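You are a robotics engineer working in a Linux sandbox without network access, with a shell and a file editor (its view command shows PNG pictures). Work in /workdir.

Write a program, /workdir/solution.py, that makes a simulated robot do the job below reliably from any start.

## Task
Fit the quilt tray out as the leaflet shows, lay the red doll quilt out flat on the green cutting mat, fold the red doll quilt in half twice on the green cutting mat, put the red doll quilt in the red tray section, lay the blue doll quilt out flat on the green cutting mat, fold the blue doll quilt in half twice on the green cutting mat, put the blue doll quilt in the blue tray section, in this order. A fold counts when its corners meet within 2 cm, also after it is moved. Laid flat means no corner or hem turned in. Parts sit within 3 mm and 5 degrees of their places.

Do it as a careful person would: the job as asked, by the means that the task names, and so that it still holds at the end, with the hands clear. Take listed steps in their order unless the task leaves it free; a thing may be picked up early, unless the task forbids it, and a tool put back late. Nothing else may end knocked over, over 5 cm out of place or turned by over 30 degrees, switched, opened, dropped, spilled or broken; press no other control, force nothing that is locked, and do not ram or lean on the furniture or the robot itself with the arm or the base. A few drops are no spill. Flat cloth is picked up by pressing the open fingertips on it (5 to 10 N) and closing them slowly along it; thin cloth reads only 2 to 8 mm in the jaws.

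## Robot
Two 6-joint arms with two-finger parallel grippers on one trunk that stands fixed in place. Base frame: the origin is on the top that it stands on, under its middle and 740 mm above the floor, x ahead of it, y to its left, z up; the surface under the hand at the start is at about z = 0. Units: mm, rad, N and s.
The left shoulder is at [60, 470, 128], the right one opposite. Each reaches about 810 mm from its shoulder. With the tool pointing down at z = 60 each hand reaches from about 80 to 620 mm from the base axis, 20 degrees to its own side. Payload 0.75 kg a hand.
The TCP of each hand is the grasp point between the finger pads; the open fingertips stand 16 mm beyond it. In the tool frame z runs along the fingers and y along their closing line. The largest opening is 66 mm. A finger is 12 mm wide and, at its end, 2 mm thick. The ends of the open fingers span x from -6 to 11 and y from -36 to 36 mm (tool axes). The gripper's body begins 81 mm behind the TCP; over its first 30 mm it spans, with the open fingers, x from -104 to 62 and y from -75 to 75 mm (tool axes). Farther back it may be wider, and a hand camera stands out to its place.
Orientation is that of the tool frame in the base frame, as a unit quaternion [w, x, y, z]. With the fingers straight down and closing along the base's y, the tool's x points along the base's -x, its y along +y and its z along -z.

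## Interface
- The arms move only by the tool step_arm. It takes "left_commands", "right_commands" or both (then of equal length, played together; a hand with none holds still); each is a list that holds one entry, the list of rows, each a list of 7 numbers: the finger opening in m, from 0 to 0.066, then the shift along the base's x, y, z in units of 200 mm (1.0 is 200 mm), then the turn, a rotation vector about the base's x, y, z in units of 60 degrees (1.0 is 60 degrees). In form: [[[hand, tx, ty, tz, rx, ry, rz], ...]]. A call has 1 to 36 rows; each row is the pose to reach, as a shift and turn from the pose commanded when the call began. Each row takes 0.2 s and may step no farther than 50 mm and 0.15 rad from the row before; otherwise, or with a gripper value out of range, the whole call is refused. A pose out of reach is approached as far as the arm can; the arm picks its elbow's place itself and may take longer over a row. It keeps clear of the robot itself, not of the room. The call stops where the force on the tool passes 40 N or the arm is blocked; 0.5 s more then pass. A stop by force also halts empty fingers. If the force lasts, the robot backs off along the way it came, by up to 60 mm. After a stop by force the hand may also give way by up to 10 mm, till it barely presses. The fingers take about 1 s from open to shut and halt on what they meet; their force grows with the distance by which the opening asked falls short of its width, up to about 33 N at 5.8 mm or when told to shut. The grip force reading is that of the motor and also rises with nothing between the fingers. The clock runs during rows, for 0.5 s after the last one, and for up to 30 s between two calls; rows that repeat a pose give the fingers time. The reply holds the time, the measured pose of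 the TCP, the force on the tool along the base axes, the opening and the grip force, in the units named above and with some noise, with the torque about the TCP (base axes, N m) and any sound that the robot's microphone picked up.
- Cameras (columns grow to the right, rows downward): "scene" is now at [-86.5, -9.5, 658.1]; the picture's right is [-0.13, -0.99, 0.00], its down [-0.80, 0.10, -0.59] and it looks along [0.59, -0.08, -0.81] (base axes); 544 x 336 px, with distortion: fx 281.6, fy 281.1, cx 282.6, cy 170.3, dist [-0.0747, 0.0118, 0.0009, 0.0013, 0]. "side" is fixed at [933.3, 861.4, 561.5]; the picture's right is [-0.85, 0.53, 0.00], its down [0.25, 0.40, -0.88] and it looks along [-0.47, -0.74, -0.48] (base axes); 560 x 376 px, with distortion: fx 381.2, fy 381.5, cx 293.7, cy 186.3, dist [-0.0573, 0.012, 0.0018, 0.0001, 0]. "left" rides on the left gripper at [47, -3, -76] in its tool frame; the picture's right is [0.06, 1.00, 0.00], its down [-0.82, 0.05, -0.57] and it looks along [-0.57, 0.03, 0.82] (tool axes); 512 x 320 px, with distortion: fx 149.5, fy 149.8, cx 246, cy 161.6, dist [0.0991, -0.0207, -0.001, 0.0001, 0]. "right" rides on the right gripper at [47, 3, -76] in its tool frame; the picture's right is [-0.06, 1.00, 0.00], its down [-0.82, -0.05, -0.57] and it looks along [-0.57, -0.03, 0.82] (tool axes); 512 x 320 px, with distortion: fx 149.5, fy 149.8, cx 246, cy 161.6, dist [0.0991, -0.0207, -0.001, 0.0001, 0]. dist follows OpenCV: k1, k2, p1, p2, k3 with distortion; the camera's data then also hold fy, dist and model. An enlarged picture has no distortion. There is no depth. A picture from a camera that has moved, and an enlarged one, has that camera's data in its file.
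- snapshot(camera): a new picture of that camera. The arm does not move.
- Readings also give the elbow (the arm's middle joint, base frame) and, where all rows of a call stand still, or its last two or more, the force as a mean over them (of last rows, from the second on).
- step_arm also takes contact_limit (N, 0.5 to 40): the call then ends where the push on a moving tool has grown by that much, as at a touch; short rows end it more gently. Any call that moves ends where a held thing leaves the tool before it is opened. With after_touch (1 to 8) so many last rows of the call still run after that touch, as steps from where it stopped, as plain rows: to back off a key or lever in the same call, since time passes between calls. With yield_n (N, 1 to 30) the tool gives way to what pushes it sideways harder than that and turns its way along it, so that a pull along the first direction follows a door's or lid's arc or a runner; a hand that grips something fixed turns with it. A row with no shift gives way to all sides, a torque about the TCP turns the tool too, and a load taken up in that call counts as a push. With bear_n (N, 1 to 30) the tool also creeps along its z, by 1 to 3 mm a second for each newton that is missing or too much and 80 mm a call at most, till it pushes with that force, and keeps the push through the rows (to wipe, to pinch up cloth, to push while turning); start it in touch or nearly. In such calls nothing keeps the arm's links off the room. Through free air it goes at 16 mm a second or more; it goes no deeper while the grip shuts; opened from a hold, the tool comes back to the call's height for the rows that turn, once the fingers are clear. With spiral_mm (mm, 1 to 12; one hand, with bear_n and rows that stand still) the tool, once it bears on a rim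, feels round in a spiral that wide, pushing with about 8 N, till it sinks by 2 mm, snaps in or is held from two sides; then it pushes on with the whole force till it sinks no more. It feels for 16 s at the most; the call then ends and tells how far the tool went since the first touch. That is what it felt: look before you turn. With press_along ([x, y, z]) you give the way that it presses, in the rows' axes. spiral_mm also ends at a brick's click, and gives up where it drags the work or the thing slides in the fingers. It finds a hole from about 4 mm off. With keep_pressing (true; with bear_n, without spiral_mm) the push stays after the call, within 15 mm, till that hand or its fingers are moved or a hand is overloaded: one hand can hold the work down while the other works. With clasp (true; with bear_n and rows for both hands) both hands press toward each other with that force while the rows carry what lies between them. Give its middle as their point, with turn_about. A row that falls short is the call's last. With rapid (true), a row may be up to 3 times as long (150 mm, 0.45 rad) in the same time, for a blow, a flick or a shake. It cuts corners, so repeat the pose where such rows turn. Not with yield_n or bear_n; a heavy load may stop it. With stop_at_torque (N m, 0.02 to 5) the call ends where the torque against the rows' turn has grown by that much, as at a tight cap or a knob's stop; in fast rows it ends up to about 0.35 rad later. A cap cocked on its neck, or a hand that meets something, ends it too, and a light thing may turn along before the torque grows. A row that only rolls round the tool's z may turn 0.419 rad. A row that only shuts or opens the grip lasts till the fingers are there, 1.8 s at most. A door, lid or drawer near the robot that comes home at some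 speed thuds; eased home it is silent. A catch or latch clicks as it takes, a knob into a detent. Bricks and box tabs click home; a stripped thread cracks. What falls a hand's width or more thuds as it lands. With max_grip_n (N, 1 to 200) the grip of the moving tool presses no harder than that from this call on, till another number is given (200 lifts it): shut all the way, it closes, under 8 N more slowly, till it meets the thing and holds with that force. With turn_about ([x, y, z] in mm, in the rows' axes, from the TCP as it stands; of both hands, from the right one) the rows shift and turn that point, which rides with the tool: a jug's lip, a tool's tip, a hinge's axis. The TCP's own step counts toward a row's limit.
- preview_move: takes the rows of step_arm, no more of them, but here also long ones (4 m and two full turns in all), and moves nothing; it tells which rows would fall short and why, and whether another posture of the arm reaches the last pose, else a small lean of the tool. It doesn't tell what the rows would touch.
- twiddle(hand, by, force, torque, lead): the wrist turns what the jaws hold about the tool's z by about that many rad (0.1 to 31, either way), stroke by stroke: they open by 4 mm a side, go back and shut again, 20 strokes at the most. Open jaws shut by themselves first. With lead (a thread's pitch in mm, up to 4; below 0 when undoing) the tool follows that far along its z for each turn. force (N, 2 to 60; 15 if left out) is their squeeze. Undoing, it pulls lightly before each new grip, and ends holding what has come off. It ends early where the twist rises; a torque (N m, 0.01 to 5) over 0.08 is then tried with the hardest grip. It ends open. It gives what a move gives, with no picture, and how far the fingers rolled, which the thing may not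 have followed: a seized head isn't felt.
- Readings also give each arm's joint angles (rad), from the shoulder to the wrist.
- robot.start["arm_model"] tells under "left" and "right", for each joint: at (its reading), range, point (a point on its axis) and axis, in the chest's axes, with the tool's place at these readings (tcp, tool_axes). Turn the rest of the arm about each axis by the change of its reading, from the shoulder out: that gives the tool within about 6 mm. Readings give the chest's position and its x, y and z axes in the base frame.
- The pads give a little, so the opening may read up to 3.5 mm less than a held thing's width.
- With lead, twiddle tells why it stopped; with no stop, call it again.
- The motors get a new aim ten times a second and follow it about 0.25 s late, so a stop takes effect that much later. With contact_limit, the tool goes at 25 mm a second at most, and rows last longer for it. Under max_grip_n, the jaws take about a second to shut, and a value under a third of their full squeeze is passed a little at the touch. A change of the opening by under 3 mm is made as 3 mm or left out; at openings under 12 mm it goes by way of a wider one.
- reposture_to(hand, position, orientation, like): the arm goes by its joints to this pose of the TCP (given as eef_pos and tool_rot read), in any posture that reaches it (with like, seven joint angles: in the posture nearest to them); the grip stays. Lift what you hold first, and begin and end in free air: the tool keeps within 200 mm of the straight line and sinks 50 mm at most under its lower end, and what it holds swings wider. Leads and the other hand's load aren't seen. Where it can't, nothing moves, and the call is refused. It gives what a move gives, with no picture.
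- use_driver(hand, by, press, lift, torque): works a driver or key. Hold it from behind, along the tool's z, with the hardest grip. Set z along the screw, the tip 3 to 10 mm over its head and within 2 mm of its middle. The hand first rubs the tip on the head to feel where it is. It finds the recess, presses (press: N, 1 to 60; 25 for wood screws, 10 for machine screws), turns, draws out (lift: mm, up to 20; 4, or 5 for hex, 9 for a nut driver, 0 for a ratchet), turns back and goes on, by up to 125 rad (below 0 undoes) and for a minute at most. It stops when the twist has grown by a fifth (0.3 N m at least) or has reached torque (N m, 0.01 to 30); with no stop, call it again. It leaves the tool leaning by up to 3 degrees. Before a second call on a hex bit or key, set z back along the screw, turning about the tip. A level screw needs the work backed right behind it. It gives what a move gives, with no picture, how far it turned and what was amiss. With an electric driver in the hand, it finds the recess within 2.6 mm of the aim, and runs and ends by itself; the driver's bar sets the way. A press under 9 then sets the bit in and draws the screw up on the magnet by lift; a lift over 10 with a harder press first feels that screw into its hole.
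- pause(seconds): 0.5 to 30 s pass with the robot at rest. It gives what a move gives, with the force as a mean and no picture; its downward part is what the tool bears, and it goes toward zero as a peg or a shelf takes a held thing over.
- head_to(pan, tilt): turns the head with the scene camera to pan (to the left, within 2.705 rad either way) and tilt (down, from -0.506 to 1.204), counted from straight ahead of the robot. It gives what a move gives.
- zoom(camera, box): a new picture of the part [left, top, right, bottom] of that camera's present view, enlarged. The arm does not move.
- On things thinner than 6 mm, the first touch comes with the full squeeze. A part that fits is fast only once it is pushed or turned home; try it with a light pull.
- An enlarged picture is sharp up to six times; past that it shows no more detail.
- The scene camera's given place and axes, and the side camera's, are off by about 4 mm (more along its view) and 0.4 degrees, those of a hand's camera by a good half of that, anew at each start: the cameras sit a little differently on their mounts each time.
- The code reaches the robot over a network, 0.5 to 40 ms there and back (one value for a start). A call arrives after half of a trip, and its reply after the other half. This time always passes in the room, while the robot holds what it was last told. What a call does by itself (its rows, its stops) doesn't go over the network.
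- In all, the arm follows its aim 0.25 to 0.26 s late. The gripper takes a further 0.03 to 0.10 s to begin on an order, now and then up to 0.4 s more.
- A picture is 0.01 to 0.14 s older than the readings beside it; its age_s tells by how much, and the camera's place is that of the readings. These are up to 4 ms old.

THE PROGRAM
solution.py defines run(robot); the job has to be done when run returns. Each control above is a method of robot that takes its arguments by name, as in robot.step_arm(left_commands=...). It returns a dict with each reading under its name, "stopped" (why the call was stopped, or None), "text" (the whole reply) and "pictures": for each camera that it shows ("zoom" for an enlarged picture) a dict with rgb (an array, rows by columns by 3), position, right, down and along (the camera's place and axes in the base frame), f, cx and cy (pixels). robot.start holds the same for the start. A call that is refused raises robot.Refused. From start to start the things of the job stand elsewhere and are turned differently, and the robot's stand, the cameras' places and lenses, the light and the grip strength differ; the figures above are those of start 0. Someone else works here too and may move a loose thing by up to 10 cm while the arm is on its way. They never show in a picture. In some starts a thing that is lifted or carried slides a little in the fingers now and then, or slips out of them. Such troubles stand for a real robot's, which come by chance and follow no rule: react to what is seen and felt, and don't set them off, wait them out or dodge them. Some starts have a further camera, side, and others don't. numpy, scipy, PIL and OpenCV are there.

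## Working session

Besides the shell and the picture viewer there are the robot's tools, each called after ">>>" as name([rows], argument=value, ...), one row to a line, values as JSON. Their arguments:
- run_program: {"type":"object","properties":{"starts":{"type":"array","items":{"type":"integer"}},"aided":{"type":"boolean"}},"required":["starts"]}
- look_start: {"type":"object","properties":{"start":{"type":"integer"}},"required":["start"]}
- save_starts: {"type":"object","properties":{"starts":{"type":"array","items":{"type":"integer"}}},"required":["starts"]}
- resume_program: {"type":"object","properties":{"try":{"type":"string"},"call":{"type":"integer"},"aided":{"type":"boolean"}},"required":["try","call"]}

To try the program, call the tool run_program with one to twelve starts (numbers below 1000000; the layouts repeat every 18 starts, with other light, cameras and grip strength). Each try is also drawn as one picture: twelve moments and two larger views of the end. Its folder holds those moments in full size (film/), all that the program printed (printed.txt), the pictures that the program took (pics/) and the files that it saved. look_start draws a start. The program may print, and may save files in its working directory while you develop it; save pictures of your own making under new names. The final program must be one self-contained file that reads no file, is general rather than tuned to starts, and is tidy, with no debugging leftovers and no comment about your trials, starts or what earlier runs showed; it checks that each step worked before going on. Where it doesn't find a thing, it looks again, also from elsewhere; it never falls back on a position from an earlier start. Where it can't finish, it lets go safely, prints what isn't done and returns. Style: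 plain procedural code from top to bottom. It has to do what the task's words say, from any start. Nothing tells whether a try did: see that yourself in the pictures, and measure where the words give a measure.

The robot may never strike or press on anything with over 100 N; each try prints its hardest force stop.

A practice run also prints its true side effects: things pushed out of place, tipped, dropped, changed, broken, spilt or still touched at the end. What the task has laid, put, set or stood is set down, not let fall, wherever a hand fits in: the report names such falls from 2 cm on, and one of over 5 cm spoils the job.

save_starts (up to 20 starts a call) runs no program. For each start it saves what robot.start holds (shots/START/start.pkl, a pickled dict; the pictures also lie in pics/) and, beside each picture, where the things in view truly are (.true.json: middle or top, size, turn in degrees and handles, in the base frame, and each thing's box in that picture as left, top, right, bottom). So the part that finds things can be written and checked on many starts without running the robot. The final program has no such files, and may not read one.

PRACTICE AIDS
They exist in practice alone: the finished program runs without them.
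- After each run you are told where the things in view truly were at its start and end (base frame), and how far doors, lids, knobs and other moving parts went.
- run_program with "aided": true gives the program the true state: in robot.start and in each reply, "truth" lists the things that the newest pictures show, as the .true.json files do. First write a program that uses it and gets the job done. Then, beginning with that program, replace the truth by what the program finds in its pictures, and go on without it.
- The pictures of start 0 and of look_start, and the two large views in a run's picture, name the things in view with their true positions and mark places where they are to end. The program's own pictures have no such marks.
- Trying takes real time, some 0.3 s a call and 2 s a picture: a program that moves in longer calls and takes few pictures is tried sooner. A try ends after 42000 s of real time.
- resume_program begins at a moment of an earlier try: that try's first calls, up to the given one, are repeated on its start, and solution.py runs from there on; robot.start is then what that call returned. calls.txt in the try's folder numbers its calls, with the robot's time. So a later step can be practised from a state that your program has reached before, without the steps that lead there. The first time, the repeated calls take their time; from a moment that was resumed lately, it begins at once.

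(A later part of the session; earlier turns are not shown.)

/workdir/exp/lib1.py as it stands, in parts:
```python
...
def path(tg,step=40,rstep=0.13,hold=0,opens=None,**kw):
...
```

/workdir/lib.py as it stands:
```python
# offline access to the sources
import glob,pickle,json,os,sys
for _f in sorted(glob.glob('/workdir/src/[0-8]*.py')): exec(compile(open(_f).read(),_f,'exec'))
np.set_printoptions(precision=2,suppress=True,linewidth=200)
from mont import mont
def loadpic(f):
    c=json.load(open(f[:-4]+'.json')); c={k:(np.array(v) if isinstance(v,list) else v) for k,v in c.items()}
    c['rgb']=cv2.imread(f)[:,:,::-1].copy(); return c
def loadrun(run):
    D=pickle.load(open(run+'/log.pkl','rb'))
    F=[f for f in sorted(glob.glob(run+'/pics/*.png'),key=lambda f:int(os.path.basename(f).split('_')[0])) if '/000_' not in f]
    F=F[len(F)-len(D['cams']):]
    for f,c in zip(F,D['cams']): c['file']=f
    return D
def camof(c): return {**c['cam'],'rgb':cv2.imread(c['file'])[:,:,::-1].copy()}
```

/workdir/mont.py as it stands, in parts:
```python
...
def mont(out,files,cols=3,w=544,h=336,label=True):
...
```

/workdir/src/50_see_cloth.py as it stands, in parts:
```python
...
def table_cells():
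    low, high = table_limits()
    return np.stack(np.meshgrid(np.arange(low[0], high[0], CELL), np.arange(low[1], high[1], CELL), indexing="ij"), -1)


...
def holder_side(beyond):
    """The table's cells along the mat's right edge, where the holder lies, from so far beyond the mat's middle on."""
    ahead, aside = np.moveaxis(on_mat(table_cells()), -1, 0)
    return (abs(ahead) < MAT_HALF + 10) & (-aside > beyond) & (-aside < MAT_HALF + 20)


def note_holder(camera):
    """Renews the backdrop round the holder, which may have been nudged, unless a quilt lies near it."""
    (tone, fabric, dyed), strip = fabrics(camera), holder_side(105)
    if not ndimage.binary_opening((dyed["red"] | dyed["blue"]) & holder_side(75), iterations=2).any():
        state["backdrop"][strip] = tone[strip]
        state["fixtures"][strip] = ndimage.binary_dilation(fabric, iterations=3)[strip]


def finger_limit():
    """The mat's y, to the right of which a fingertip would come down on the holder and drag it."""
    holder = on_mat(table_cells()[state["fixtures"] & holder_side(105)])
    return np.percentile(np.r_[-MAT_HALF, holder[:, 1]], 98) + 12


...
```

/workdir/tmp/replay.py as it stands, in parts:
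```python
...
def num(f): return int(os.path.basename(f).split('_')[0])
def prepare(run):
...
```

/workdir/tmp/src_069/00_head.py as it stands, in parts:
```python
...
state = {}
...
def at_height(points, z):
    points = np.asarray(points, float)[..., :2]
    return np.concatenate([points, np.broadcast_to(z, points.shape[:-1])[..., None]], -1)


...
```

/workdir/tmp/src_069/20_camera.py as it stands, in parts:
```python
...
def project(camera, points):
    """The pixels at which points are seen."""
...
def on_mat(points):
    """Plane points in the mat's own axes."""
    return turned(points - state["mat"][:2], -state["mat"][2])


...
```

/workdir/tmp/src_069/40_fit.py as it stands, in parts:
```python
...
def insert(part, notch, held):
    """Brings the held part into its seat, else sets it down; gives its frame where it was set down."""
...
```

```bash
cd /workdir; ls; cat build.sh; wc -l src/*; diff -r src tmp/src_069
```

```text
an1.py
an2.py
an3.py
an4.py
an5.py
an6.py
an7.py
an8.py
an9.py
build.sh
cam.py
cols.py
cols2.py
dims.py
exp
fric.py
fric2.py
fric3.py
ik.py
kin.py
lag.py
lib.py
lu.py
maps.py
matfit.py
mk.sh
mkresume.py
mock.py
mont.py
pics
runs
shots
show.py
shows.py
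solution.py
src
stages.py
start0
summ.py
tfit.py
tfit2.py
tips.py
tmp
var.sh
#!/bin/bash
# build.sh expN  -> dev build ; build.sh expN r -> resume build ; build.sh -> final build
cd /workdir
if [ -z "$1" ]; then cat src/*.py > solution.py; elif [ -z "$2" ]; then cat src/*.py exp/dev.py exp/devc.py exp/$1.py > solution.py; else cat src/*.py exp/dev.py exp/resume_state.py exp/devc.py exp/$1.py > solution.py; fi
python3 -c "import ast;ast.parse(open('solution.py').read())" && wc -l solution.py
   79 src/00_head.py
  220 src/10_arm.py
  274 src/20_camera.py
  219 src/30_shapes.py
  317 src/40_fit.py
  206 src/50_see_cloth.py
  400 src/60_flatten.py
  184 src/70_fold.py
   99 src/80_stow.py
   36 src/90_main.py
 2034 total
diff -r src/50_see_cloth.py tmp/src_069/50_see_cloth.py
71,90d70
< def holder_side(beyond):
<     """The table's cells along the mat's right edge, where the holder lies, from so far beyond the mat's middle on."""
<     ahead, aside = np.moveaxis(on_mat(table_cells()), -1, 0)
<     return (abs(ahead) < MAT_HALF + 10) & (-aside > beyond) & (-aside < MAT_HALF + 20)
< 
< 
< def note_holder(camera):
<     """Renews the backdrop round the holder, which may have been nudged, unless a quilt lies near it."""
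<     (tone, fabric, dyed), strip = fabrics(camera), holder_side(105)
<     if not ndimage.binary_opening((dyed["red"] | dyed["blue"]) & holder_side(75), iterations=2).any():
<         state["backdrop"][strip] = tone[strip]
<         state["fixtures"][strip] = ndimage.binary_dilation(fabric, iterations=3)[strip]
< 
< 
< def finger_limit():
<     """The mat's y, to the right of which a fingertip would come down on the holder and drag it."""
<     holder = on_mat(table_cells()[state["fixtures"] & holder_side(105)])
<     return np.percentile(np.r_[-MAT_HALF, holder[:, 1]], 98) + 12
< 
< 
110d89
<     note_holder(camera)
diff -r src/60_flatten.py tmp/src_069/60_flatten.py
4c4
< BITE, INSET, HEM_OPENING, TUFT_OPENING = 26.0, 20.0, 38.0, 48.0
---
> BITE, INSET = 26.0, 20.0
179c179
<     if not lift_hem(pinch(grasps, HEM_OPENING)):
---
>     if not lift_hem(pinch(grasps, BITE + 12)):
249,254d248
< def rightmost_finger(pose, inward, opening):
<     """The mat's y of the fingertip that comes down farther to the right."""
<     middle = biting(pose, inward, opening, 0.0)[:2]
<     return on_mat(middle + np.outer((-0.5, 0.5), opening * heading(pose[3] + np.pi / 2)))[:, 1].min()
< 
< 
257c251
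<     (tips, square), limit = outline_tips(outline), finger_limit()
---
>     tips, square = outline_tips(outline)
269c263
<             if grasps and score > best[0] and rightmost_finger(*grasps["right"], HEM_OPENING) > limit:
---
>             if grasps and score > best[0]:
275,276c269,270
<     """Picks a quilt up by its likeliest corner, off the holder if it can, and draws it out."""
<     (tips, square), limit = outline_tips(outline), finger_limit()
---
>     """Picks a quilt up by its likeliest corner and draws it out."""
>     tips, square = outline_tips(outline)
284c278
<             choices.append((score - 3 * (rightmost_finger(pose, np.zeros(2), TUFT_OPENING) < limit), hand, pose))
---
>             choices.append((score, hand, pose))
287c281
<     if pinch({hand: (pose, np.zeros(2))}, TUFT_OPENING, press=6.0):
---
>     if pinch({hand: (pose, np.zeros(2))}, 48.0, press=6.0):
331c325
<     state["opening"]["right"] = TUFT_OPENING
---
>     state["opening"]["right"] = 48.0
334c328
<     shut_along({"right": [where("right")] * 9}, np.linspace(TUFT_OPENING, 0, 9))
---
>     shut_along({"right": [where("right")] * 9}, np.linspace(48, 0, 9))
370,371c364
<     pose = reaching("left", at_height(point, 0), outward("left", point))
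<     if pinch({"left": (pose, np.zeros(2))}, TUFT_OPENING, press=6.0):
---
>     if pinch({"left": (reaching("left", at_height(point, 0), outward("left", point)), np.zeros(2))}, 48.0, press=6.0):
```

```bash
cd /workdir; cat src/50_see_cloth.py
```

```text
# ---------------------------------------------------------------- seeing the quilts

CELL, PRINT_CELL = 1.5, 0.5
SHORT_SIDE, LONG_SIDE, LAYER = 275.0, 298.0, 7.0
CORNER_PATCH, MIDDLE_PATCH = (-2, 62), (-45, 45)


def table_limits():
    return state["mat"][:2] + [-290, -340], state["mat"][:2] + [420, 580]


def table_cells():
    low, high = table_limits()
    return np.stack(np.meshgrid(np.arange(low[0], high[0], CELL), np.arange(low[1], high[1], CELL), indexing="ij"), -1)


def filled(points):
    """The table's cells inside the hull of plane points."""
    mask = np.zeros(table_cells().shape[:2], np.uint8)
    corners = np.round((points - table_limits()[0]) / CELL).astype(np.int32)[:, ::-1]
    return cv2.fillConvexPoly(mask, cv2.convexHull(np.ascontiguousarray(corners)), 1) > 0


def dyes(tone):
    """Where tones are those of red fabric, of blue fabric and of the cream print on both."""
    magenta, warm, bright = np.moveaxis(tone, -1, 0)
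    return {"red": (magenta > 0.65) & (warm > 0.55),
            "blue": (magenta > 0.3) & (warm < -0.05) & (bright > -1.3),
            "cream": (magenta > 0.15) & (warm - 0.6 * bright < 0.3) & (bright > -0.5)}


def fabrics(camera):
    """The table's tones, where they may be fabric of any kind, and where surely red or blue fabric."""
    smooth = cv2.GaussianBlur(from_above(camera, *table_limits(), 0.0, CELL).astype(np.float32), (0, 0), 0.8)
    tone = tones(smooth) - camera["mat colour"]
    dyed = dyes(tone)
    covered = (tone[..., 0] > 0.27) & (tone[..., 2] > -0.9) & (abs(on_mat(table_cells())).max(-1) < MAT_HALF - 5)
    return tone, dyed.pop("cream") | dyed["red"] | dyed["blue"] | covered, dyed


def quilt_mask(camera, colour):
    """The table's cells behind a quilt; whatever looks as it did in the backdrop is left out."""
    tone, fabric, dyed = fabrics(camera)
    if "fixtures" in state:
        fabric &= ~(state["fixtures"] & (abs(tone - state["backdrop"]).max(-1) < 0.2))
    tray = extent(TRAY, state["tray"], 4)
    fabric &= ~filled(on_plane(camera["position"], tray - camera["position"]))
    fabric = ndimage.binary_opening(ndimage.binary_closing(fabric, iterations=2), iterations=3) & fabric
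    dyed = {name: ndimage.binary_opening(mask & fabric, iterations=2) for name, mask in dyed.items()}
    away = {name: ndimage.distance_transform_edt(~mask) * CELL if mask.any() else np.inf for name, mask in dyed.items()}
    own = fabric & (away[colour] <= np.minimum(np.minimum(away["red"], away["blue"]), 70))
    labels, count = ndimage.label(ndimage.binary_fill_holes(ndimage.binary_closing(own, iterations=3)))
    votes = np.bincount(labels[dyed[colour]], minlength=count + 1)
    votes[0] = votes[labels[-8]] = 0
    return (labels == np.argmax(votes)) & (votes.max() * CELL ** 2 > 1500)


def table_view():
    return zoom("scene", at_height(np.array(np.meshgrid(*np.transpose(table_limits()))).T.reshape(-1, 2), 0.0))


def note_backdrop():
    """Records what on the table looks like fabric, but is no quilt."""
    camera = table_view()
    state["backdrop"], fabric, _ = fabrics(camera)
    quilts = ndimage.binary_dilation(quilt_mask(camera, "red") | quilt_mask(camera, "blue"), iterations=3)
    state["fixtures"] = ndimage.binary_dilation(fabric & ~quilts, iterations=3) & ~quilts


def holder_side(beyond):
    """The table's cells along the mat's right edge, where the holder lies, from so far beyond the mat's middle on."""
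    ahead, aside = np.moveaxis(on_mat(table_cells()), -1, 0)
    return (abs(ahead) < MAT_HALF + 10) & (-aside > beyond) & (-aside < MAT_HALF + 20)


def note_holder(camera):
    """Renews the backdrop round the holder, which may have been nudged, unless a quilt lies near it."""
    (tone, fabric, dyed), strip = fabrics(camera), holder_side(105)
    if not ndimage.binary_opening((dyed["red"] | dyed["blue"]) & holder_side(75), iterations=2).any():
        state["backdrop"][strip] = tone[strip]
        state["fixtures"][strip] = ndimage.binary_dilation(fabric, iterations=3)[strip]


def finger_limit():
    """The mat's y, to the right of which a fingertip would come down on the holder and drag it."""
    holder = on_mat(table_cells()[state["fixtures"] & holder_side(105)])
    return np.percentile(np.r_[-MAT_HALF, holder[:, 1]], 98) + 12


def outline_of(camera, mask, thickness):
    """The outline of a slab that hides those cells: anticlockwise, in steps of 2 mm."""
    shrink = 1 - thickness / camera["position"][2]
    foot = (camera["position"][:2] - table_limits()[0]) / CELL * (1 - shrink)
    top = cv2.warpAffine(mask.astype(np.float32), np.c_[np.eye(2) * shrink, foot[::-1]], mask.shape[::-1]) > 0.5
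    slab = mask & top if (mask & top).sum() > 500 else mask
    contours, _ = cv2.findContours(slab.astype(np.uint8), cv2.RETR_EXTERNAL, cv2.CHAIN_APPROX_NONE)
    points = max(contours, key=len)[:, 0, ::-1] * CELL + table_limits()[0]
    points = ndimage.gaussian_filter1d(points, 1.0, axis=0, mode="wrap")
    points = points if cv2.contourArea(points.astype(np.float32), oriented=True) > 0 else points[::-1]
    way = np.r_[0, np.cumsum(np.linalg.norm(np.diff(points, axis=0), axis=1))]
    return np.stack([np.interp(np.arange(0, way[-1], 2.0), way, column) for column in points.T], 1)


def quilt_outline(colour, thickness=LAYER):
    """Looks for a quilt on the mat, then all over the table; gives its outline, or None."""
    park()
    view = square_around(state["mat"] + [-10, 25, 0], MAT_HALF + 45)
    camera = zoom("scene", view)
    note_holder(camera)
    mask = quilt_mask(camera, colour)
    if not mask.any() or (ndimage.binary_dilation(mask, iterations=3) & ~filled(view[:, :2])).any():
        camera = table_view()
        mask = quilt_mask(camera, colour)
    state["last look"] = camera, colour, mask
    return outline_of(camera, mask, thickness) if mask.any() else None


def quilt_has_moved():
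    """Whether the quilt that was last looked at shows somewhere else now; the hands may hide some of it."""
    before, colour, mask = state["last look"]
    camera = zoom("scene", square_around(table_cells()[mask].mean(0), 230))
    known = ndimage.binary_dilation(mask | fabrics(before)[2][colour] | state["fixtures"], iterations=5)
    new = ndimage.binary_opening(quilt_mask(camera, colour) & fabrics(camera)[2][colour] & ~known, iterations=2)
    return new.sum() * CELL ** 2 > 400


def line_through(points):
    """A point on the straight line that fits points, and its direction, which is theirs."""
    fit = cv2.fitLine(points.astype(np.float32), cv2.DIST_HUBER, 1.0, 0.01, 0.01)[:, 0].astype(float)
    return fit[2:], fit[:2] * np.sign(fit[:2] @ (points[-1] - points[0]))


def crossing(first, second):
    return first[0] + first[1] * np.linalg.lstsq(np.c_[first[1], -second[1]], second[0] - first[0], rcond=None)[0][0]


def four_corners(outline):
    """The corners of the four-sided figure that fits an outline, anticlockwise from the near right one."""
    middle, _, angle = cv2.minAreaRect(outline.astype(np.float32))
    own = turned(outline - middle, -wrap(np.radians(angle), np.pi / 2))
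    ends = [np.argmax(own @ way) for way in ((-1, -1), (1, -1), (1, 1), (-1, 1))]
    sides = [np.roll(outline, -start, 0)[:max((end - start) % len(outline), 12)] for start, end in loop(ends)]
    lines = [line_through(side[len(side) // 12:-(len(side) // 12)]) for side in sides]
    return np.array([crossing(lines[index - 1], lines[index]) for index in range(4)])


def side_lengths(corners):
    return np.linalg.norm(np.roll(corners, -1, 0) - corners, axis=1)


def roughness(outline, corners):
    """How far an outline and a figure's sides part at the most."""
    sides = np.vstack([np.linspace(start, end, 150) for start, end in loop(list(corners))])
    apart = np.linalg.norm(outline[:, None] - sides, axis=2)
    return max(apart.min(0).max(), apart.min(1).max())


def axes_of(corners):
    """The ways from a quilt's near edge to its far one, and from its right edge to its left one."""
    near_right, far_right, far_left, near_left = corners
    away = unit(far_right + far_left - near_right - near_left)
    return np.array([away, turned(away, np.pi / 2)])


def print_at(camera, place, axes, z, reach):
    """The fine print and stitching on a level square, which reaches from and to so far along two axes from a place.

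    Lines along those axes are toned down, since they look alike all the way.
    """
    steps = np.arange(*reach, PRINT_CELL)
    places = place + np.stack(np.meshgrid(steps, steps, indexing="ij"), -1) @ axes
    light = np.log(sample(camera["rgb"][..., 1].astype(np.float32), project(camera, at_height(places, z))) + 20)
    fine = cv2.GaussianBlur(light, (0, 0), 0.7 / PRINT_CELL) - cv2.GaussianBlur(light, (0, 0), 3.0 / PRINT_CELL)
    fine = np.tanh(fine / 0.08)
    for axis in (0, 1):
        fine -= 0.7 * ndimage.gaussian_filter1d(fine, 11.0 / PRINT_CELL, axis=axis)
    return fine


def find_print(camera, known, guess, axes, z, reach):
    """Where the place of a known print lies now, near a guess; None if that print isn't on top there."""
    best, margin = (0.28, None), 28
    for turn in np.linspace(-0.2, 0.2, 17):
        around = print_at(camera, guess, turned(axes, turn), z, np.add(reach, (-margin, margin)))
        match = cv2.matchTemplate(around, known, cv2.TM_CCOEFF_NORMED)
        if match.max() > best[0]:
            shift = np.array(np.unravel_index(match.argmax(), match.shape)) * PRINT_CELL - margin
            best = (match.max(), guess + shift @ turned(axes, turn))
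    return best[1]


def corner_view(corner, hems):
    park()
    return zoom("scene", square_around(corner + np.mean(CORNER_PATCH) * hems.sum(0), 68, 2 * LAYER))


def corner_print(corner, hems):
    """The print beside a flat quilt's corner, from which the hems run those ways."""
    return print_at(corner_view(corner, hems), corner, hems, LAYER, CORNER_PATCH)


def corner_offset(known, lower, hems, z):
    """How far a corner with a known print lies from the one under it, along its hems; endless if it isn't seen."""
    upper = find_print(corner_view(lower, hems), known, lower, hems, z, CORNER_PATCH)
    return np.full(2, np.inf) if upper is None else hems @ (upper - lower)
```

```bash
cd /workdir; cat src/60_flatten.py
```

```text
# ---------------------------------------------------------------- holding cloth

BITE, INSET, HEM_OPENING, TUFT_OPENING = 26.0, 20.0, 38.0, 48.0
GRIPPER_BODY = np.array([(x, y, z) for x in (-104, 62) for y in (-75, 75) for z in (-97, -140)], float)


def biting(pose, inward, opening, rise):
    """The pose whose inner fingertip is at a pose's place, and higher than the outer one by a rise."""
    lean = np.arcsin(rise / max(opening, 11 + 1.3 * rise))
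    return pose + np.r_[-inward * opening / 2 * np.cos(lean), opening / 2 * np.sin(lean), 0, inward * lean]


def press_on(poses, force, check=True):
    """Brings hands down on a quilt and presses; with check, only if the quilt is still where it was seen."""
    move({hand: [raised(where(hand), max(0, 100 - where(hand)[2])), raised(pose, 100), raised(pose, 35)]
          for hand, pose in poses.items()})
    if check and quilt_has_moved():
        return False
    move({hand: raised(pose, 9) for hand, pose in poses.items()}, step=12, rest=1)
    hold_still(poses, rows=7, bear_n=force, press_along=DOWN)
    return True


def rows_with(openings, hand, poses):
    """The rows through poses, with an opening of its own for each."""
    return [[width / 1000, *row[1:]] for width, row in zip(openings[1:], rows_along(hand, poses))]


def shut_along(ways, openings):
    """Shuts the fingers through openings while the hands go through as many poses."""
    commands = {hand + "_commands": [rows_with(openings, hand, way)] for hand, way in ways.items()}
    state["opening"].update({hand: 0.0 for hand in ways})
    if call("step_arm", **commands)["stopped"] or max(gap(hand) for hand in ways) > 18:
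        hold_still(ways)


def press_open(grasps, opening, rise, force):
    """Presses the open fingertips on cloth; tells whether it was still there.

    A grasp is the pose of the shut fingers and the way into the cloth. The finger on that
    side will stay in its place; with no such way, both fingers move.
    """
    starts = {hand: biting(*grasp, opening, rise) for hand, grasp in grasps.items()}
    state["opening"].update({hand: opening for hand in grasps})
    there = press_on(starts, force)
    state["landed"] = {hand: where(hand) - starts[hand] for hand in grasps}
    return there


def close_on(grasps, opening, rise):
    openings = np.r_[np.linspace(opening, 0, int(opening / 6) + 1), 0]
    shut_along({hand: [biting(*grasp, width, rise) + state["landed"][hand] for width in openings]
                for hand, grasp in grasps.items()}, openings)


def pinch(grasps, opening, press=5.0):
    """Picks flat cloth up; gives the hands that hold some."""
    if not press_open(grasps, opening, 0.0, press):
        return []
    close_on(grasps, opening, 0.0)
    return holding(grasps)


def holding(hands):
    return [hand for hand in hands if gap(hand) > THINNEST]


def draw_back(hands):
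    move({hand: where(hand) - np.r_[60 * tool_axes(where(hand))[:, 2], 0, 0, 0] for hand in hands}, step=15)


def let_go(hands, opening=24.0):
    """Opens the fingers a little and draws them out backward."""
    grip(hands, opening, rows=2)
    draw_back(hands)


def beside(hand, tip, other):
    """A grasp pose that closes about square to the line to the other hand and keeps clear of it; or None."""
    line = bearing(other - tip)
    line = outward(hand, tip) + wrap(line - outward(hand, tip))
    choices = [(lean, twist) for lean in np.arange(0, 0.8, 0.04) for twist in np.arange(-0.75, 0.8, 0.15)]
    for lean, twist in sorted(choices, key=lambda choice: choice[0] + 2 * abs(choice[1])):
        pose = np.r_[tip, 0, line + twist, heading(line + twist) * lean]
        bulk = ((GRIPPER_BODY @ tool_axes(pose).T)[:, :2] @ heading(line)).max()
        if wrist_distance(hand, pose) < WRIST_REACH and bulk < np.linalg.norm(other - tip) / 2 - 12:
            return pose
    return None


def hem_grasps(left, right, inward):
    """The two hands' grasps at the ends of a hem, or None where they can't get there."""
    along = unit(left - right)
    tips = {"left": left - INSET * along + BITE * inward, "right": right + INSET * along + BITE * inward}
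    grasps = {}
    for hand, other in zip(HANDS, HANDS[::-1]):
        pose = beside(hand, tips[hand], tips[other])
        if pose is None:
            return None
        closing = heading(pose[3] + np.pi / 2)
        grasps[hand] = pose, closing * np.sign(closing @ inward)
    return grasps


def facing(left, right, height, tilt=0.0):
    """The poses of hands that hold a hem between two points; tilt leans them away from the robot."""
    line, poses = bearing(left - right), {}
    inward = np.clip((245 - np.linalg.norm(left - right)) / 230, 0, 0.75)
    for hand, tip, yaw in (("left", left, line - np.pi), ("right", right, line)):
        poses[hand] = np.r_[tip, height, yaw, heading(yaw) * inward + tilt * heading(line - np.pi / 2)]
    return poses


def carry(stations, **options):
    return move({hand: [poses[hand] for poses in stations] for hand in HANDS}, **options)


def span():
    return np.linalg.norm(where("left")[:3] - where("right")[:3])


def slide(corners, layers, goal, turn):
    """Presses on a quilt and slides it over the mat: its middle to a goal, turning on the way.

    A flat one swings out to the left, so that its corners clear the holder.
    """
    (away, leftward), middle = axes_of(corners), corners.mean(0)
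    if layers == 1:
        points = {hand: middle + SIDE[hand] * 100 * (away + leftward) for hand in HANDS}
        yaw, height, opening, swing = bearing(away) - np.pi / 4, 0.0, 40.0, 20.0
    elif layers == 2:
        points = {"left": corners[2] - 55 * away - 42 * leftward, "right": corners[3] + 55 * away - 65 * leftward}
        yaw, height, opening, swing = bearing(away), 8.0, 40.0, 0.0
    else:
        points = {"left": middle}
        yaw, height, opening, swing = bearing(away) - np.pi, 22.0, 60.0, 0.0

    def pose(hand, share, z):
        pivot = middle + share * (goal - middle) + [0, swing * np.sin(np.pi * share)]
        point = at_height(pivot + turned(points[hand] - middle, share * turn), z)
        return reaching(hand, point, yaw + share * turn, reach=578)

    state["opening"].update({hand: opening for hand in points})
    if press_on({hand: pose(hand, 0, height) for hand in points}, 4.0):
        move({hand: [pose(hand, share, where(hand)[2]) for share in np.linspace(0, 1, 9)[1:]] for hand in points},
             step=12, rest=1, bear_n=4.0, press_along=DOWN)
        move({hand: raised(where(hand), 50) for hand in points}, step=15)


# ---------------------------------------------------------------- laying a quilt out flat

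def stretch():
    """Takes the hands apart until the hem between them is straight."""
    widest = LONG_SIDE - 2 * INSET
    while span() < widest - 6:
        before, along = span(), np.r_[unit(where("left")[:3] - where("right")[:3]), 0, 0, 0]
        stride = min(10, (widest - before) / 2)
        stopped = move({hand: where(hand) + SIDE[hand] * stride * along for hand in HANDS}, step=5)
        if stopped or span() - before < 0.9 * stride:
            move({hand: where(hand) - SIDE[hand] * 6 * along for hand in HANDS}, step=5)
            return


def lift_hem(held):
    """Tells whether both hands lift a hem; where only one does, it lays the quilt down again."""
    move({hand: raised(where(hand), 70) for hand in HANDS}, step=20)
    empty = [hand for hand in HANDS if hand not in holding(held)]
    if empty:
        let_go(empty, WIDE_OPEN)
        park(empty)
    if len(empty) == 1:
        draw_out(HANDS[1 - HANDS.index(empty[0])])
    return not empty


def lay_by_hem(grasps):
    """Hangs a quilt from both hands and draws it out on the mat toward the robot."""
    if not lift_hem(pinch(grasps, HEM_OPENING)):
        return
    mat_x, middle = state["mat"][0], state["mat"][1] + 28

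    def station(x, z, tilt=0.4):
        return facing(np.array([x, middle + width / 2]), np.array([x, middle - width / 2]), z, tilt)

    width = min(span(), LONG_SIDE - 2 * INSET)
    carry([station(mat_x + 50, 250, 0.2), station(mat_x + 110, 330)])
    stretch()
    width = min(span(), LONG_SIDE - 2 * INSET)
    far = mat_x + 165
    if width > SHORT_SIDE - 2 * INSET - 14:
        depth = SHORT_SIDE if width > (SHORT_SIDE + LONG_SIDE) / 2 - 2 * INSET else LONG_SIDE
        drop, near = depth - BITE - 2, mat_x - 162 + BITE
        carry([station(far, drop + 25)], rest=3)
        way = [(far, drop + 18), (far - 40, drop - 8), (far - 110, drop - 30)]
    else:
        drop, near = SHORT_SIDE - BITE, mat_x - MAT_HALF
        carry([station(far, 350)], rest=3)
        way = [(far - 55, drop), (far - 130, drop - 30)]
    way += [(far + share * (near - far), z)
            for share, z in ((0.63, 0.72 * drop), (0.85, 0.4 * drop), (0.96, 30), (1, 12))]
    carry([station(x, z) for x, z in way], step=25, rest=1)
    state["let go at"] = np.array([near, middle])
    let_go(HANDS)


def draw_out(hand):
    """Hangs a quilt from one hand and draws it out slantwise, so that a corner trails."""
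    far, near = ((110, -45), (-190, 240)) if hand == "left" else ((110, 70), (-190, -60))
    far, near = state["mat"][:2] + far, state["mat"][:2] + near
    yaw = where(hand)[3] + outward(hand, far) - outward(hand, where(hand))
    lifted = reaching(hand, at_height(where(hand), max(where(hand)[2], 240)), where(hand)[3],
                      np.hypot(*where(hand)[4:]))
    move({hand: [lifted, reaching(hand, at_height(far, 395), yaw, 0.5, reach=FULL_REACH)]}, rest=3)
    way = ((0.1, 350), (0.3, 290), (0.6, 200), (0.85, 100), (0.96, 35), (1, 14))
    move({hand: [reaching(hand, at_height(far + share * (near - far), z), yaw, 0.45, reach=FULL_REACH)
                 for share, z in way]}, step=28, rest=1)
    state["let go at"] = near
    let_go([hand], 40.0)


def outline_tips(outline):
    """The outline's sharp outer corners: their indices, and for every point how square it turns there."""
    before, after = outline - np.roll(outline, 14, 0), np.roll(outline, -14, 0) - outline
    turn = wrap(np.arctan2(*after.T[::-1]) - np.arctan2(*before.T[::-1]))
    tips = np.flatnonzero((turn > 0.7) & (turn == ndimage.maximum_filter1d(turn, 25, mode="wrap")))
    return tips, np.exp(-((turn - 1.5) / 0.5) ** 2)


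def hem_end(outline, tips, start, way):
    """Where the outline, followed from a tip, meets the next tip or stops being about straight."""
    order = (start + way * np.arange(min(len(outline) // 2, 175))) % len(outline)
    points, end = outline[order], start
    for count in range(15, len(order)):
        normal = turned(unit(points[count] - points[2]), np.pi / 2)
        if abs((points[2:count] - points[2]) @ normal).max() < 4 + 0.09 * count:
            end = order[count]
            if end in tips:
                break
    return end


def freshness(point):
    """Low near the places where the quilt was last held or where a grasp has come to nothing."""
    tried = sum(np.exp(-(np.linalg.norm(point - place) / 40) ** 2) for place in state["tried"])
    return np.linalg.norm(point - state.get("let go at", point)) / 300 - 0.6 * tried


def rightmost_finger(pose, inward, opening):
    """The mat's y of the fingertip that comes down farther to the right."""
    middle = biting(pose, inward, opening, 0.0)[:2]
    return on_mat(middle + np.outer((-0.5, 0.5), opening * heading(pose[3] + np.pi / 2)))[:, 1].min()


def best_hem(outline):
    """The grasps for the likeliest hem that runs from a true corner, roughly across the robot; or None."""
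    (tips, square), limit = outline_tips(outline), finger_limit()
    best = (-np.inf, None)
    for tip in tips[square[tips] > 0.3]:
        for way in (1, -1):
            end = hem_end(outline, tips, tip, way)
            chord = (outline[end] - outline[tip]) * way
            length = np.linalg.norm(chord)
            if not 150 < length < LONG_SIDE + 20 or abs(chord[1]) < 0.55 * length:
                continue
            left, right = sorted((outline[tip], outline[end]), key=lambda point: -point[1])
            grasps = hem_grasps(left, right, turned(unit(chord), np.pi / 2))
            score = length / 200 + 0.5 * (square[tip] + square[end]) + 2 * freshness((left + right) / 2)
            if grasps and score > best[0] and rightmost_finger(*grasps["right"], HEM_OPENING) > limit:
                best = (score, grasps)
    return best[1]


def lay_by_corner(outline):
    """Picks a quilt up by its likeliest corner, off the holder if it can, and draws it out."""
    (tips, square), limit = outline_tips(outline), finger_limit()
    choices = []
    for index in [*tips, *range(0, len(outline), 25)]:
        around = outline[(index + np.array([-14, 14])) % len(outline)]
        point = outline[index] + 28 * turned(unit(around[1] - around[0]), np.pi / 2)
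        for hand in HANDS:
            pose = reaching(hand, at_height(point, 0), outward(hand, point))
            score = square[index] + freshness(point) - np.hypot(*pose[4:]) + 0.3 * SIDE[hand] - point[0] / 600
            choices.append((score - 3 * (rightmost_finger(pose, np.zeros(2), TUFT_OPENING) < limit), hand, pose))
    _, hand, pose = max(choices, key=lambda choice: choice[0])
    state["tried"].append(pose[:2])
    if pinch({hand: (pose, np.zeros(2))}, TUFT_OPENING, press=6.0):
        move({hand: raised(where(hand), 70)}, step=20)
    if holding([hand]):
        draw_out(hand)
    else:
        let_go([hand], WIDE_OPEN)


def flat_corners(outline, leeway):
    """The corners of a quilt that lies flat and all on the mat, or None."""
    corners = four_corners(outline)
    short, long = np.sort(side_lengths(corners).reshape(2, 2).min(0)) + leeway
    flat = short > SHORT_SIDE - 7 and long > LONG_SIDE - 8 and roughness(outline, corners) < 9 + leeway
    return corners if flat and abs(on_mat(corners)).max() < MAT_HALF - 2 else None


def tray_dyes(cells, z):
    """Where fabric shows on a level grid of points in the tray's axes."""
    points = placed(state["tray"], at_height(cells, z))
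    camera = zoom("scene", points.reshape(-1, 3))
    smooth = cv2.GaussianBlur(camera["rgb"].astype(np.float32), (0, 0), 0.8)
    return dyes(tones(sample(smooth, project(camera, points))) - camera["mat colour"])


def quilt_at_tray(colour):
    """A point on a quilt in or behind the tray, with room for the fingers; or None."""
    park()
    find_tray()
    cells = np.stack(np.mgrid[-210:280:2.0, -320:100:2.0], -1)
    seen, (along, across) = tray_dyes(cells, 30.0), np.moveaxis(cells, -1, 0)
    printed = ndimage.binary_opening(seen["cream"] & ~seen["blue"] & (abs(along - 12) > 48))
    printed &= ndimage.binary_dilation(seen[colour], iterations=3)
    free = (abs(abs(along) - 105) < 45) & (abs(across) < 55) | (across < -150) | (along > 245)
    density = ndimage.gaussian_filter(printed.astype(float), 12) * free
    if density.max() < 0.012:
        return None
    return placed(state["tray"], at_height(cells.reshape(-1, 2)[np.argmax(density)], 55.0))


def fetch_from_tray(colour):
    """Takes a quilt that lies in or behind the tray back to the mat; tells whether one was seen there."""
    point = quilt_at_tray(colour)
    if point is None:
        return False
    state["opening"]["right"] = TUFT_OPENING
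    press_on({"right": reaching("right", point, outward("right", point))}, 6.0, check=False)
    hold_still(["right"], rows=20, bear_n=6.0, press_along=DOWN)
    shut_along({"right": [where("right")] * 9}, np.linspace(TUFT_OPENING, 0, 9))
    now = where("right")
    move({"right": [reaching("right", at_height(now, z), now[3], lean) for z, lean in ((200, 0), (390, 0.5))]}, step=20)
    if holding(["right"]):
        draw_out("right")
    else:
        grip(["right"], WIDE_OPEN)
    return True


def seek_quilt(colour):
    """A quilt's outline on the table; where it isn't seen, it is sought at the tray and with the head turned."""
    outline = quilt_outline(colour)
    for _ in range(3):
        if outline is None and fetch_from_tray(colour):
            outline = quilt_outline(colour)
    pan, tilt = state["readings"]["head pan, tilt"]
    for turn in (0.3, -0.3):
        if outline is None:
            turn_head(pan + turn, tilt)
            outline = quilt_outline(colour)
            turn_head(pan, tilt)
    if outline is None:
        raise Unfinished(f"the {colour} quilt was not found")
    return outline


def move_aside(colour):
    """Carries a quilt off to the left if it lies where the other one is to be laid out; tells whether it lay there."""
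    camera = state["last look"][0]
    mask, (ahead, aside) = quilt_mask(camera, colour), np.moveaxis(on_mat(table_cells()), -1, 0)
    if (mask & (ahead < 125) & (aside < 175)).sum() * CELL ** 2 < 1500:
        return False
    state["last look"] = camera, colour, mask
    room = ndimage.distance_transform_edt(mask)
    point, goal = table_cells().reshape(-1, 2)[np.argmax(room)], state["mat"][:2] + [110, 350]
    pose = reaching("left", at_height(point, 0), outward("left", point))
    if pinch({"left": (pose, np.zeros(2))}, TUFT_OPENING, press=6.0):
        way = ((point, 280), (goal, 280), (goal, 40))
        move({"left": [reaching("left", at_height(place, z), outward("left", place)) for place, z in way]}, step=25)
    let_go(["left"], WIDE_OPEN)
    return True


def lay_flat(colour):
    """Lays a quilt out flat on the mat, with a long side toward the robot; gives its corners.

    A slight kink that outlasts many hangings is let pass, and a long spell of them is broken by a corner lift.
    """
    state["tried"] = []
    for tries in range(50):
        outline = seek_quilt(colour)
        if colour == "red" and move_aside("blue"):
            continue
        corners = flat_corners(outline, np.clip(tries - 8, 0, 4))
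        if corners is None:
            grasps = best_hem(outline)
            if grasps and tries % 15 < 14:
                lay_by_hem(grasps)
            else:
                lay_by_corner(outline)
        elif side_lengths(corners)[::2].sum() > side_lengths(corners)[1::2].sum():
            slide(corners, 1, state["mat"][:2] + [-24, 22], np.pi / 2 - bearing(axes_of(corners)[0]))
        else:
            return corners
    raise Unfinished(f"the {colour} quilt could not be laid flat")
```

```bash
cd /workdir; cat tmp/replay.py; echo ------; cat tmp/replay2.py; echo ------; cat tmp/regress.py; echo -----; cat tmp/reg1.txt tmp/reg2.txt; cat src/00_head.py
```

```text
# rebuilds the vision state of a run that has no log.pkl, from its pictures
import sys; sys.path.insert(0,'/workdir')
import lib
from lib import *
from collections import Counter
def num(f): return int(os.path.basename(f).split('_')[0])
def prepare(run):
    F=sorted(glob.glob(run+'/pics/*.png'),key=num); F=[f for f in F if num(f)>0]
    state.clear(); state['mat colour']={}; state['scene shift']=np.zeros(3)
    scene=[f for f in F if 'scene' in f][0]; Z=[f for f in F if 'zoom' in f]
    lib.snapshot=lambda n: corrected('scene',loadpic(scene))
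    lib.zoom=lambda n,p: corrected('scene',loadpic(Z[0]))
    assert find_mat()
    J={f:json.load(open(f[:-4]+'.json')) for f in Z}
    key=lambda f:(round(J[f]['f']),round(J[f]['cx']),round(J[f]['cy']),round(J[f]['position'][2]))
    lastfit=max(num(f) for f in F if 'right' in f)
    late=[f for f in Z if num(f)>lastfit]
    look=Counter(key(f) for f in late).most_common(1)[0][0]
    L=[f for f in late if key(f)==look]
    back=Z[Z.index(L[0])-1]
    cam=lambda f: corrected('scene',loadpic(f))
    lib.zoom=lambda n,p: cam(Z[Z.index(back)-2]); lib.park=lambda *a: None
    find_tray()
    lib.zoom=lambda n,p: cam(back)
    note_backdrop()
    looks=[]
    for f in L:
        i=Z.index(f); looks.append((f,Z[i+1] if i+1<len(Z) and key(Z[i+1])==key(back) else None))
    return cam,looks,back,Z
def drawn(camera,mask,o,text):
    im=camera['rgb'][:,:,::-1].copy()
    if o is not None:
        F=four_corners(o)
        cv2.polylines(im,[project(camera,at_height(o,7.0)).round().astype(np.int32)],True,(0,255,255),1)
        for p in project(camera,at_height(F,7.0)): cv2.circle(im,tuple(p.round().astype(int)),3,(255,0,255),-1)
        text+=' %s r%.0f m%.0f'%(side_lengths(F).round().astype(int),roughness(o,F),abs(on_mat(F)).max())
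    cv2.putText(im,text,(4,325),0,0.6,(0,0,0),2); return im
if __name__=='__main__':
    cam,looks,back,Z=prepare(sys.argv[1]); print(state['mat'],state['tray'][:3,3],back)
    ims=[]
    for f,g in looks:
        if num(f) in map(int,sys.argv[3:]):
            c=cam(f); m=quilt_mask(c,sys.argv[2]); o=outline_of(c,m,LAYER) if m.any() else None
            ims.append(drawn(c,m,o,str(num(f))))
            gr=best_hem(o) if 'tried' in state or not state.update(tried=[]) else None
            if gr:
                for h in gr: cv2.circle(ims[-1],tuple(project(c,gr[h][0][:3]).round().astype(int)),5,(0,0,255),-1)
    mont('tmp/m.png',ims,3,620,380)
------
import sys; sys.path.insert(0,'/workdir'); sys.path.insert(0,'/workdir/tmp')
from replay import *
cam,looks,back,Z=prepare(sys.argv[1]); ims=[]; state['tried']=[]
for f,g in looks:
    c=cam(f); b=state['backdrop'].copy(); note_holder(c); up=not np.array_equal(b,state['backdrop'])
    if num(f) in map(int,sys.argv[3:]):
        m=quilt_mask(c,sys.argv[2]); o=outline_of(c,m,LAYER) if m.any() else None
        ims.append(drawn(c,m,o,'%d %s L%.0f %s'%(num(f),'U'*up,finger_limit(),'FLAT'*(flat_corners(o,0) is not None))))
        gr=best_hem(o)
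        for h in gr or []: cv2.circle(ims[-1],tuple(project(c,gr[h][0][:3]).round().astype(int)),5,(0,0,255),-1)
mont('tmp/m.png',ims,3,620,380)
------
import sys; sys.path.insert(0,'/workdir'); sys.path.insert(0,'/workdir/tmp')
from replay import *
import lib,copy
for run in sorted(glob.glob(sys.argv[1])):
    cam,looks,back,Z=prepare(run); state['tried']=[]
    if '84' in run or '90' in run: continue
    old=(state['backdrop'].copy(),state['fixtures'].copy()); new=(old[0].copy(),old[1].copy())
    diffs=[];lims=[];ref=0;ups=0;fl=[]
    for f,g in looks:
        c=cam(f); state['backdrop'],state['fixtures']=new; b=new[0].copy(); note_holder(c); ups+=not np.array_equal(b,new[0]); lims.append(finger_limit())
        best=None
        for col in ('red','blue'):
            m=quilt_mask(c,col)
            if m.any() and (best is None or (m&(abs(on_mat(table_cells())).max(-1)<190)).sum()>best[0]): best=((m&(abs(on_mat(table_cells())).max(-1)<190)).sum(),col,m)
        if best is None: continue
        _,col,m=best; o=outline_of(c,m,LAYER); h1=best_hem(o)
        fl_=lib.finger_limit; lib.finger_limit=lambda:-999; h0=best_hem(o); lib.finger_limit=fl_
        ref+=(h0 is not None) and (h1 is None or not np.allclose(h0['right'][0],h1['right'][0]))
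        state['backdrop'],state['fixtures']=old; m0=quilt_mask(c,col); d=(m^m0).sum()*CELL**2
        if d>60: diffs.append((num(f),int((m&~m0).sum()*CELL**2),int((m0&~m).sum()*CELL**2)))
        a,b=flat_corners(outline_of(c,m0,LAYER),0) is not None if m0.any() else False,flat_corners(o,0) is not None
        if a!=b: fl.append((num(f),a,b))
    print(run[5:],len(looks),'updates',ups,'limit %.0f..%.0f'%(min(lims),max(lims)),'refused',ref,'mask +/-',diffs[:6],'flat',fl,flush=True)
-----
069_start100 63 updates 17 limit -122..-121 refused 3 mask +/- [(206, 83, 0)] flat []
069_start89 82 updates 23 limit -141..-139 refused 1 mask +/- [] flat []
069_start91 54 updates 10 limit -156..-156 refused 1 mask +/- [] flat []
069_start92 75 updates 21 limit -145..-131 refused 1 mask +/- [(487, 85, 0), (672, 99, 0), (1210, 443, 0)] flat []
069_start93 45 updates 13 limit -146..-146 refused 0 mask +/- [] flat []
069_start94 71 updates 30 limit -148..-94 refused 6 mask +/- [(601, 0, 10485), (635, 0, 9024), (698, 0, 3440), (715, 0, 11259), (731, 0, 8255), (760, 0, 4232)] flat [(601, False, True), (635, False, True), (698, False, True), (731, False, True), (777, False, True)]
069_start95 45 updates 14 limit -155..-153 refused 1 mask +/- [] flat []
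069_start96 41 updates 12 limit -128..-127 refused 1 mask +/- [(256, 40, 63), (383, 112, 20), (415, 45, 18), (644, 6, 285)] flat []
069_start97 18 updates 6 limit -156..-112 refused 0 mask +/- [] flat []
069_start98 45 updates 10 limit -156..-155 refused 0 mask +/- [] flat []
069_start99 33 updates 8 limit -140..-137 refused 1 mask +/- [] flat []
062_start65 24 updates 10 limit -138..-138 refused 0 mask +/- [] flat []
062_start66 26 updates 8 limit -156..-155 refused 1 mask +/- [] flat []
062_start67 54 updates 12 limit -160..-156 refused 0 mask +/- [] flat []
062_start68 26 updates 8 limit -156..-154 refused 0 mask +/- [] flat []
062_start69 26 updates 11 limit -135..-135 refused 0 mask +/- [] flat []
062_start70 29 updates 7 limit -145..-144 refused 0 mask +/- [] flat []
062_start71 34 updates 13 limit -139..-139 refused 0 mask +/- [(409, 74, 29)] flat []
062_start72 22 updates 6 limit -155..-148 refused 1 mask +/- [] flat []
062_start73 18 updates 6 limit -122..-120 refused 1 mask +/- [] flat []
062_start74 21 updates 8 limit -144..-144 refused 0 mask +/- [] flat []
062_start75 20 updates 7 limit -148..-146 refused 0 mask +/- [] flat []
062_start76 25 updates 7 limit -148..-145 refused 0 mask +/- [] flat []
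063_start77 51 updates 20 limit -160..-156 refused 0 mask +/- [] flat []
063_start78 41 updates 13 limit -137..-137 refused 0 mask +/- [(737, 67, 33)] flat []
063_start79 23 updates 9 limit -156..-156 refused 0 mask +/- [] flat []
063_start80 29 updates 11 limit -129..-120 refused 2 mask +/- [] flat []
063_start81 30 updates 10 limit -144..-143 refused 0 mask +/- [(270, 24, 47)] flat []
063_start82 23 updates 8 limit -156..-154 refused 0 mask +/- [] flat []
063_start83 29 updates 10 limit -140..-136 refused 1 mask +/- [(257, 4806, 0)] flat []
063_start85 23 updates 8 limit -156..-127 refused 0 mask +/- [] flat []
063_start86 30 updates 9 limit -155..-155 refused 0 mask +/- [] flat []
063_start87 71 updates 15 limit -134..-132 refused 2 mask +/- [(623, 90, 4)] flat []
063_start88 75 updates 16 limit -143..-143 refused 1 mask +/- [] flat []
"""Fits out the quilt tray, then flattens, folds and stows the two doll quilts.

Lengths are in mm and angles in rad. A hand's pose is the six numbers
(x, y, z of the fingertips, yaw, lean toward x, lean toward y). At yaw 0 the
fingers close along y and the hand's camera looks ahead, along x.
"""
import re

import cv2
import numpy as np
from scipy import ndimage
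from scipy.spatial.distance import pdist
from scipy.spatial.transform import Rotation

HANDS = ("left", "right")
SIDE = {"left": 1.0, "right": -1.0}
SHOULDER = {hand: np.array([60.0, 470.0 * SIDE[hand], 128.0]) for hand in HANDS}
PARK = {hand: np.array([250.0, 490.0 * SIDE[hand], 200.0, 0, 0, 0]) for hand in HANDS}
UPPER_ARM, FOREARM, WRIST_TO_TIP, TCP_TO_TIP = 306.0, 300.0, 216.0, 16.0
WRIST_REACH, FULL_REACH, STRAIGHT_ELBOW = 572.0, 586.0, 0.2
JOINT_PLAY = np.array([1.8, 12.0, 6.0, 3.0, 2.5, 2.0]) / 1000
RUN_UP = np.array([18.0, 45.0, 40.0, 28.0, 28.0, 28.0]) / 1000
FINGERS_DOWN = np.diag([-1.0, 1.0, -1.0])
UP, DOWN = np.array([0.0, 0.0, 1.0]), [0, 0, -1]
WIDE_OPEN, THINNEST, FINGER_MIDDLE = 66.0, 0.8, 4.0

MAT_HALF, MAT_GRID = 190.0, 60.0
FLOOR, HOLDER_TOP, NOTCH, GROOVE = 6.0, 8.0, 44.0, 12.0
# Tones against the mat's, and their spread.
COLOURS = {"cedar": ((0.5, 0.78, -0.12), (0.13, 0.3, 0.3)), "lavender": ((0.83, 0, -0.08), (0.2, 0.2, 0.4)),
           "pale": ((0.2, 0.3, 0.25), (0.18, 0.3, 0.25)), "red": ((1.0, 0.95, -0.52), (0.2, 0.25, 0.5)),
           "blue": ((0.53, -0.39, -0.3), (0.15, 0.2, 0.5))}

state = {}


class Unfinished(Exception):
    """A step could not be completed."""


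# ---------------------------------------------------------------- geometry

def unit(vector):
    return vector / max(np.linalg.norm(vector), 1e-9)


def heading(angle):
    return np.array([np.cos(angle), np.sin(angle)])


def bearing(vector):
    return np.arctan2(vector[1], vector[0])


def wrap(angle, period=2 * np.pi):
    return (angle + period / 2) % period - period / 2


def spin(rotation_vector):
    return Rotation.from_rotvec(rotation_vector).as_matrix()


def spin_between(before, after):
    return Rotation.from_matrix(after @ before.T).as_rotvec()


def turned(points, angle):
    """Plane points turned about the origin."""
    return np.asarray(points) @ spin(angle * UP)[:2, :2].T


def at_height(points, z):
    points = np.asarray(points, float)[..., :2]
    return np.concatenate([points, np.broadcast_to(z, points.shape[:-1])[..., None]], -1)


def raised(pose, by):
    return pose + np.array([0, 0, by, 0, 0, 0])
```

```bash
cd /workdir; cat > tmp/limview.py <<'EOF'
import sys; sys.path.insert(0,'/workdir'); sys.path.insert(0,'/workdir/tmp')
from replay import *
ims=[]
for run in sys.argv[1:]:
    cam,looks,back,Z=prepare('runs/'+run); state['tried']=[]
    worst=None
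    for f,g in looks[:30]:
        c=cam(f); note_holder(c); L=finger_limit()
        if worst is None or L>worst[0]+0.5: worst=(L,c,state['fixtures'].copy(),num(f))
    L,c,fx,n=worst
    im=c['rgb'][:,:,::-1].copy()
    cells=table_cells()[fx&holder_side(105)]
    for p in project(c,at_height(cells[::3],0.0)).round().astype(int): cv2.circle(im,tuple(p),0,(0,255,255),-1)
    cv2.putText(im,'%s %d L%.0f'%(run,n,L),(4,325),0,0.6,(0,0,0),2); ims.append(im)
    h=on_mat(cells); print(run,n,L,[ (a,round(float(h[abs(h[:,0]-a)<20,1].max()))) for a in range(-180,200,40) if (abs(h[:,0]-a)<20).any()],flush=True)
mont('tmp/lim.png',ims,3,620,380)
EOF
time python3 tmp/limview.py 069_start100 062_start73 063_start80 069_start97 063_start85 069_start96
```

```text
069_start100 174 -121.0322525273398 [(-180, -106), (-140, -168), (-100, -174), (-60, -174), (-20, -166), (20, -166), (60, -165), (100, -165), (140, -165), (180, -164)]
062_start73 179 -120.53989439285192 [(-180, -105), (-140, -166), (-100, -166), (-60, -166), (-20, -166), (20, -166), (60, -166), (100, -166), (140, -165), (180, -165)]
063_start80 160 -119.53504505387508 [(-180, -106), (-140, -170), (-100, -170), (-60, -168), (-20, -169), (20, -168), (60, -168), (100, -167), (140, -167), (180, -167)]
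069_start97 319 -111.80784462239563 [(-180, -106), (-140, -167), (-100, -167), (-60, -166), (-20, -168), (20, -169), (60, -168), (100, -168), (140, -168), (180, -168)]
063_start85 450 -126.97766516863533 [(-180, -106), (-140, -173), (-100, -173), (-60, -172), (-20, -169), (20, -169), (60, -168), (100, -168), (140, -166), (180, -166)]
069_start96 179 -126.84221776765278 [(-180, -134), (-140, -136), (-100, -136), (-60, -137), (-20, -137), (20, -139), (60, -139), (100, -141), (140, -141), (180, -142)]
real	0m18.953s
user	0m16.762s
sys	0m2.119s
```

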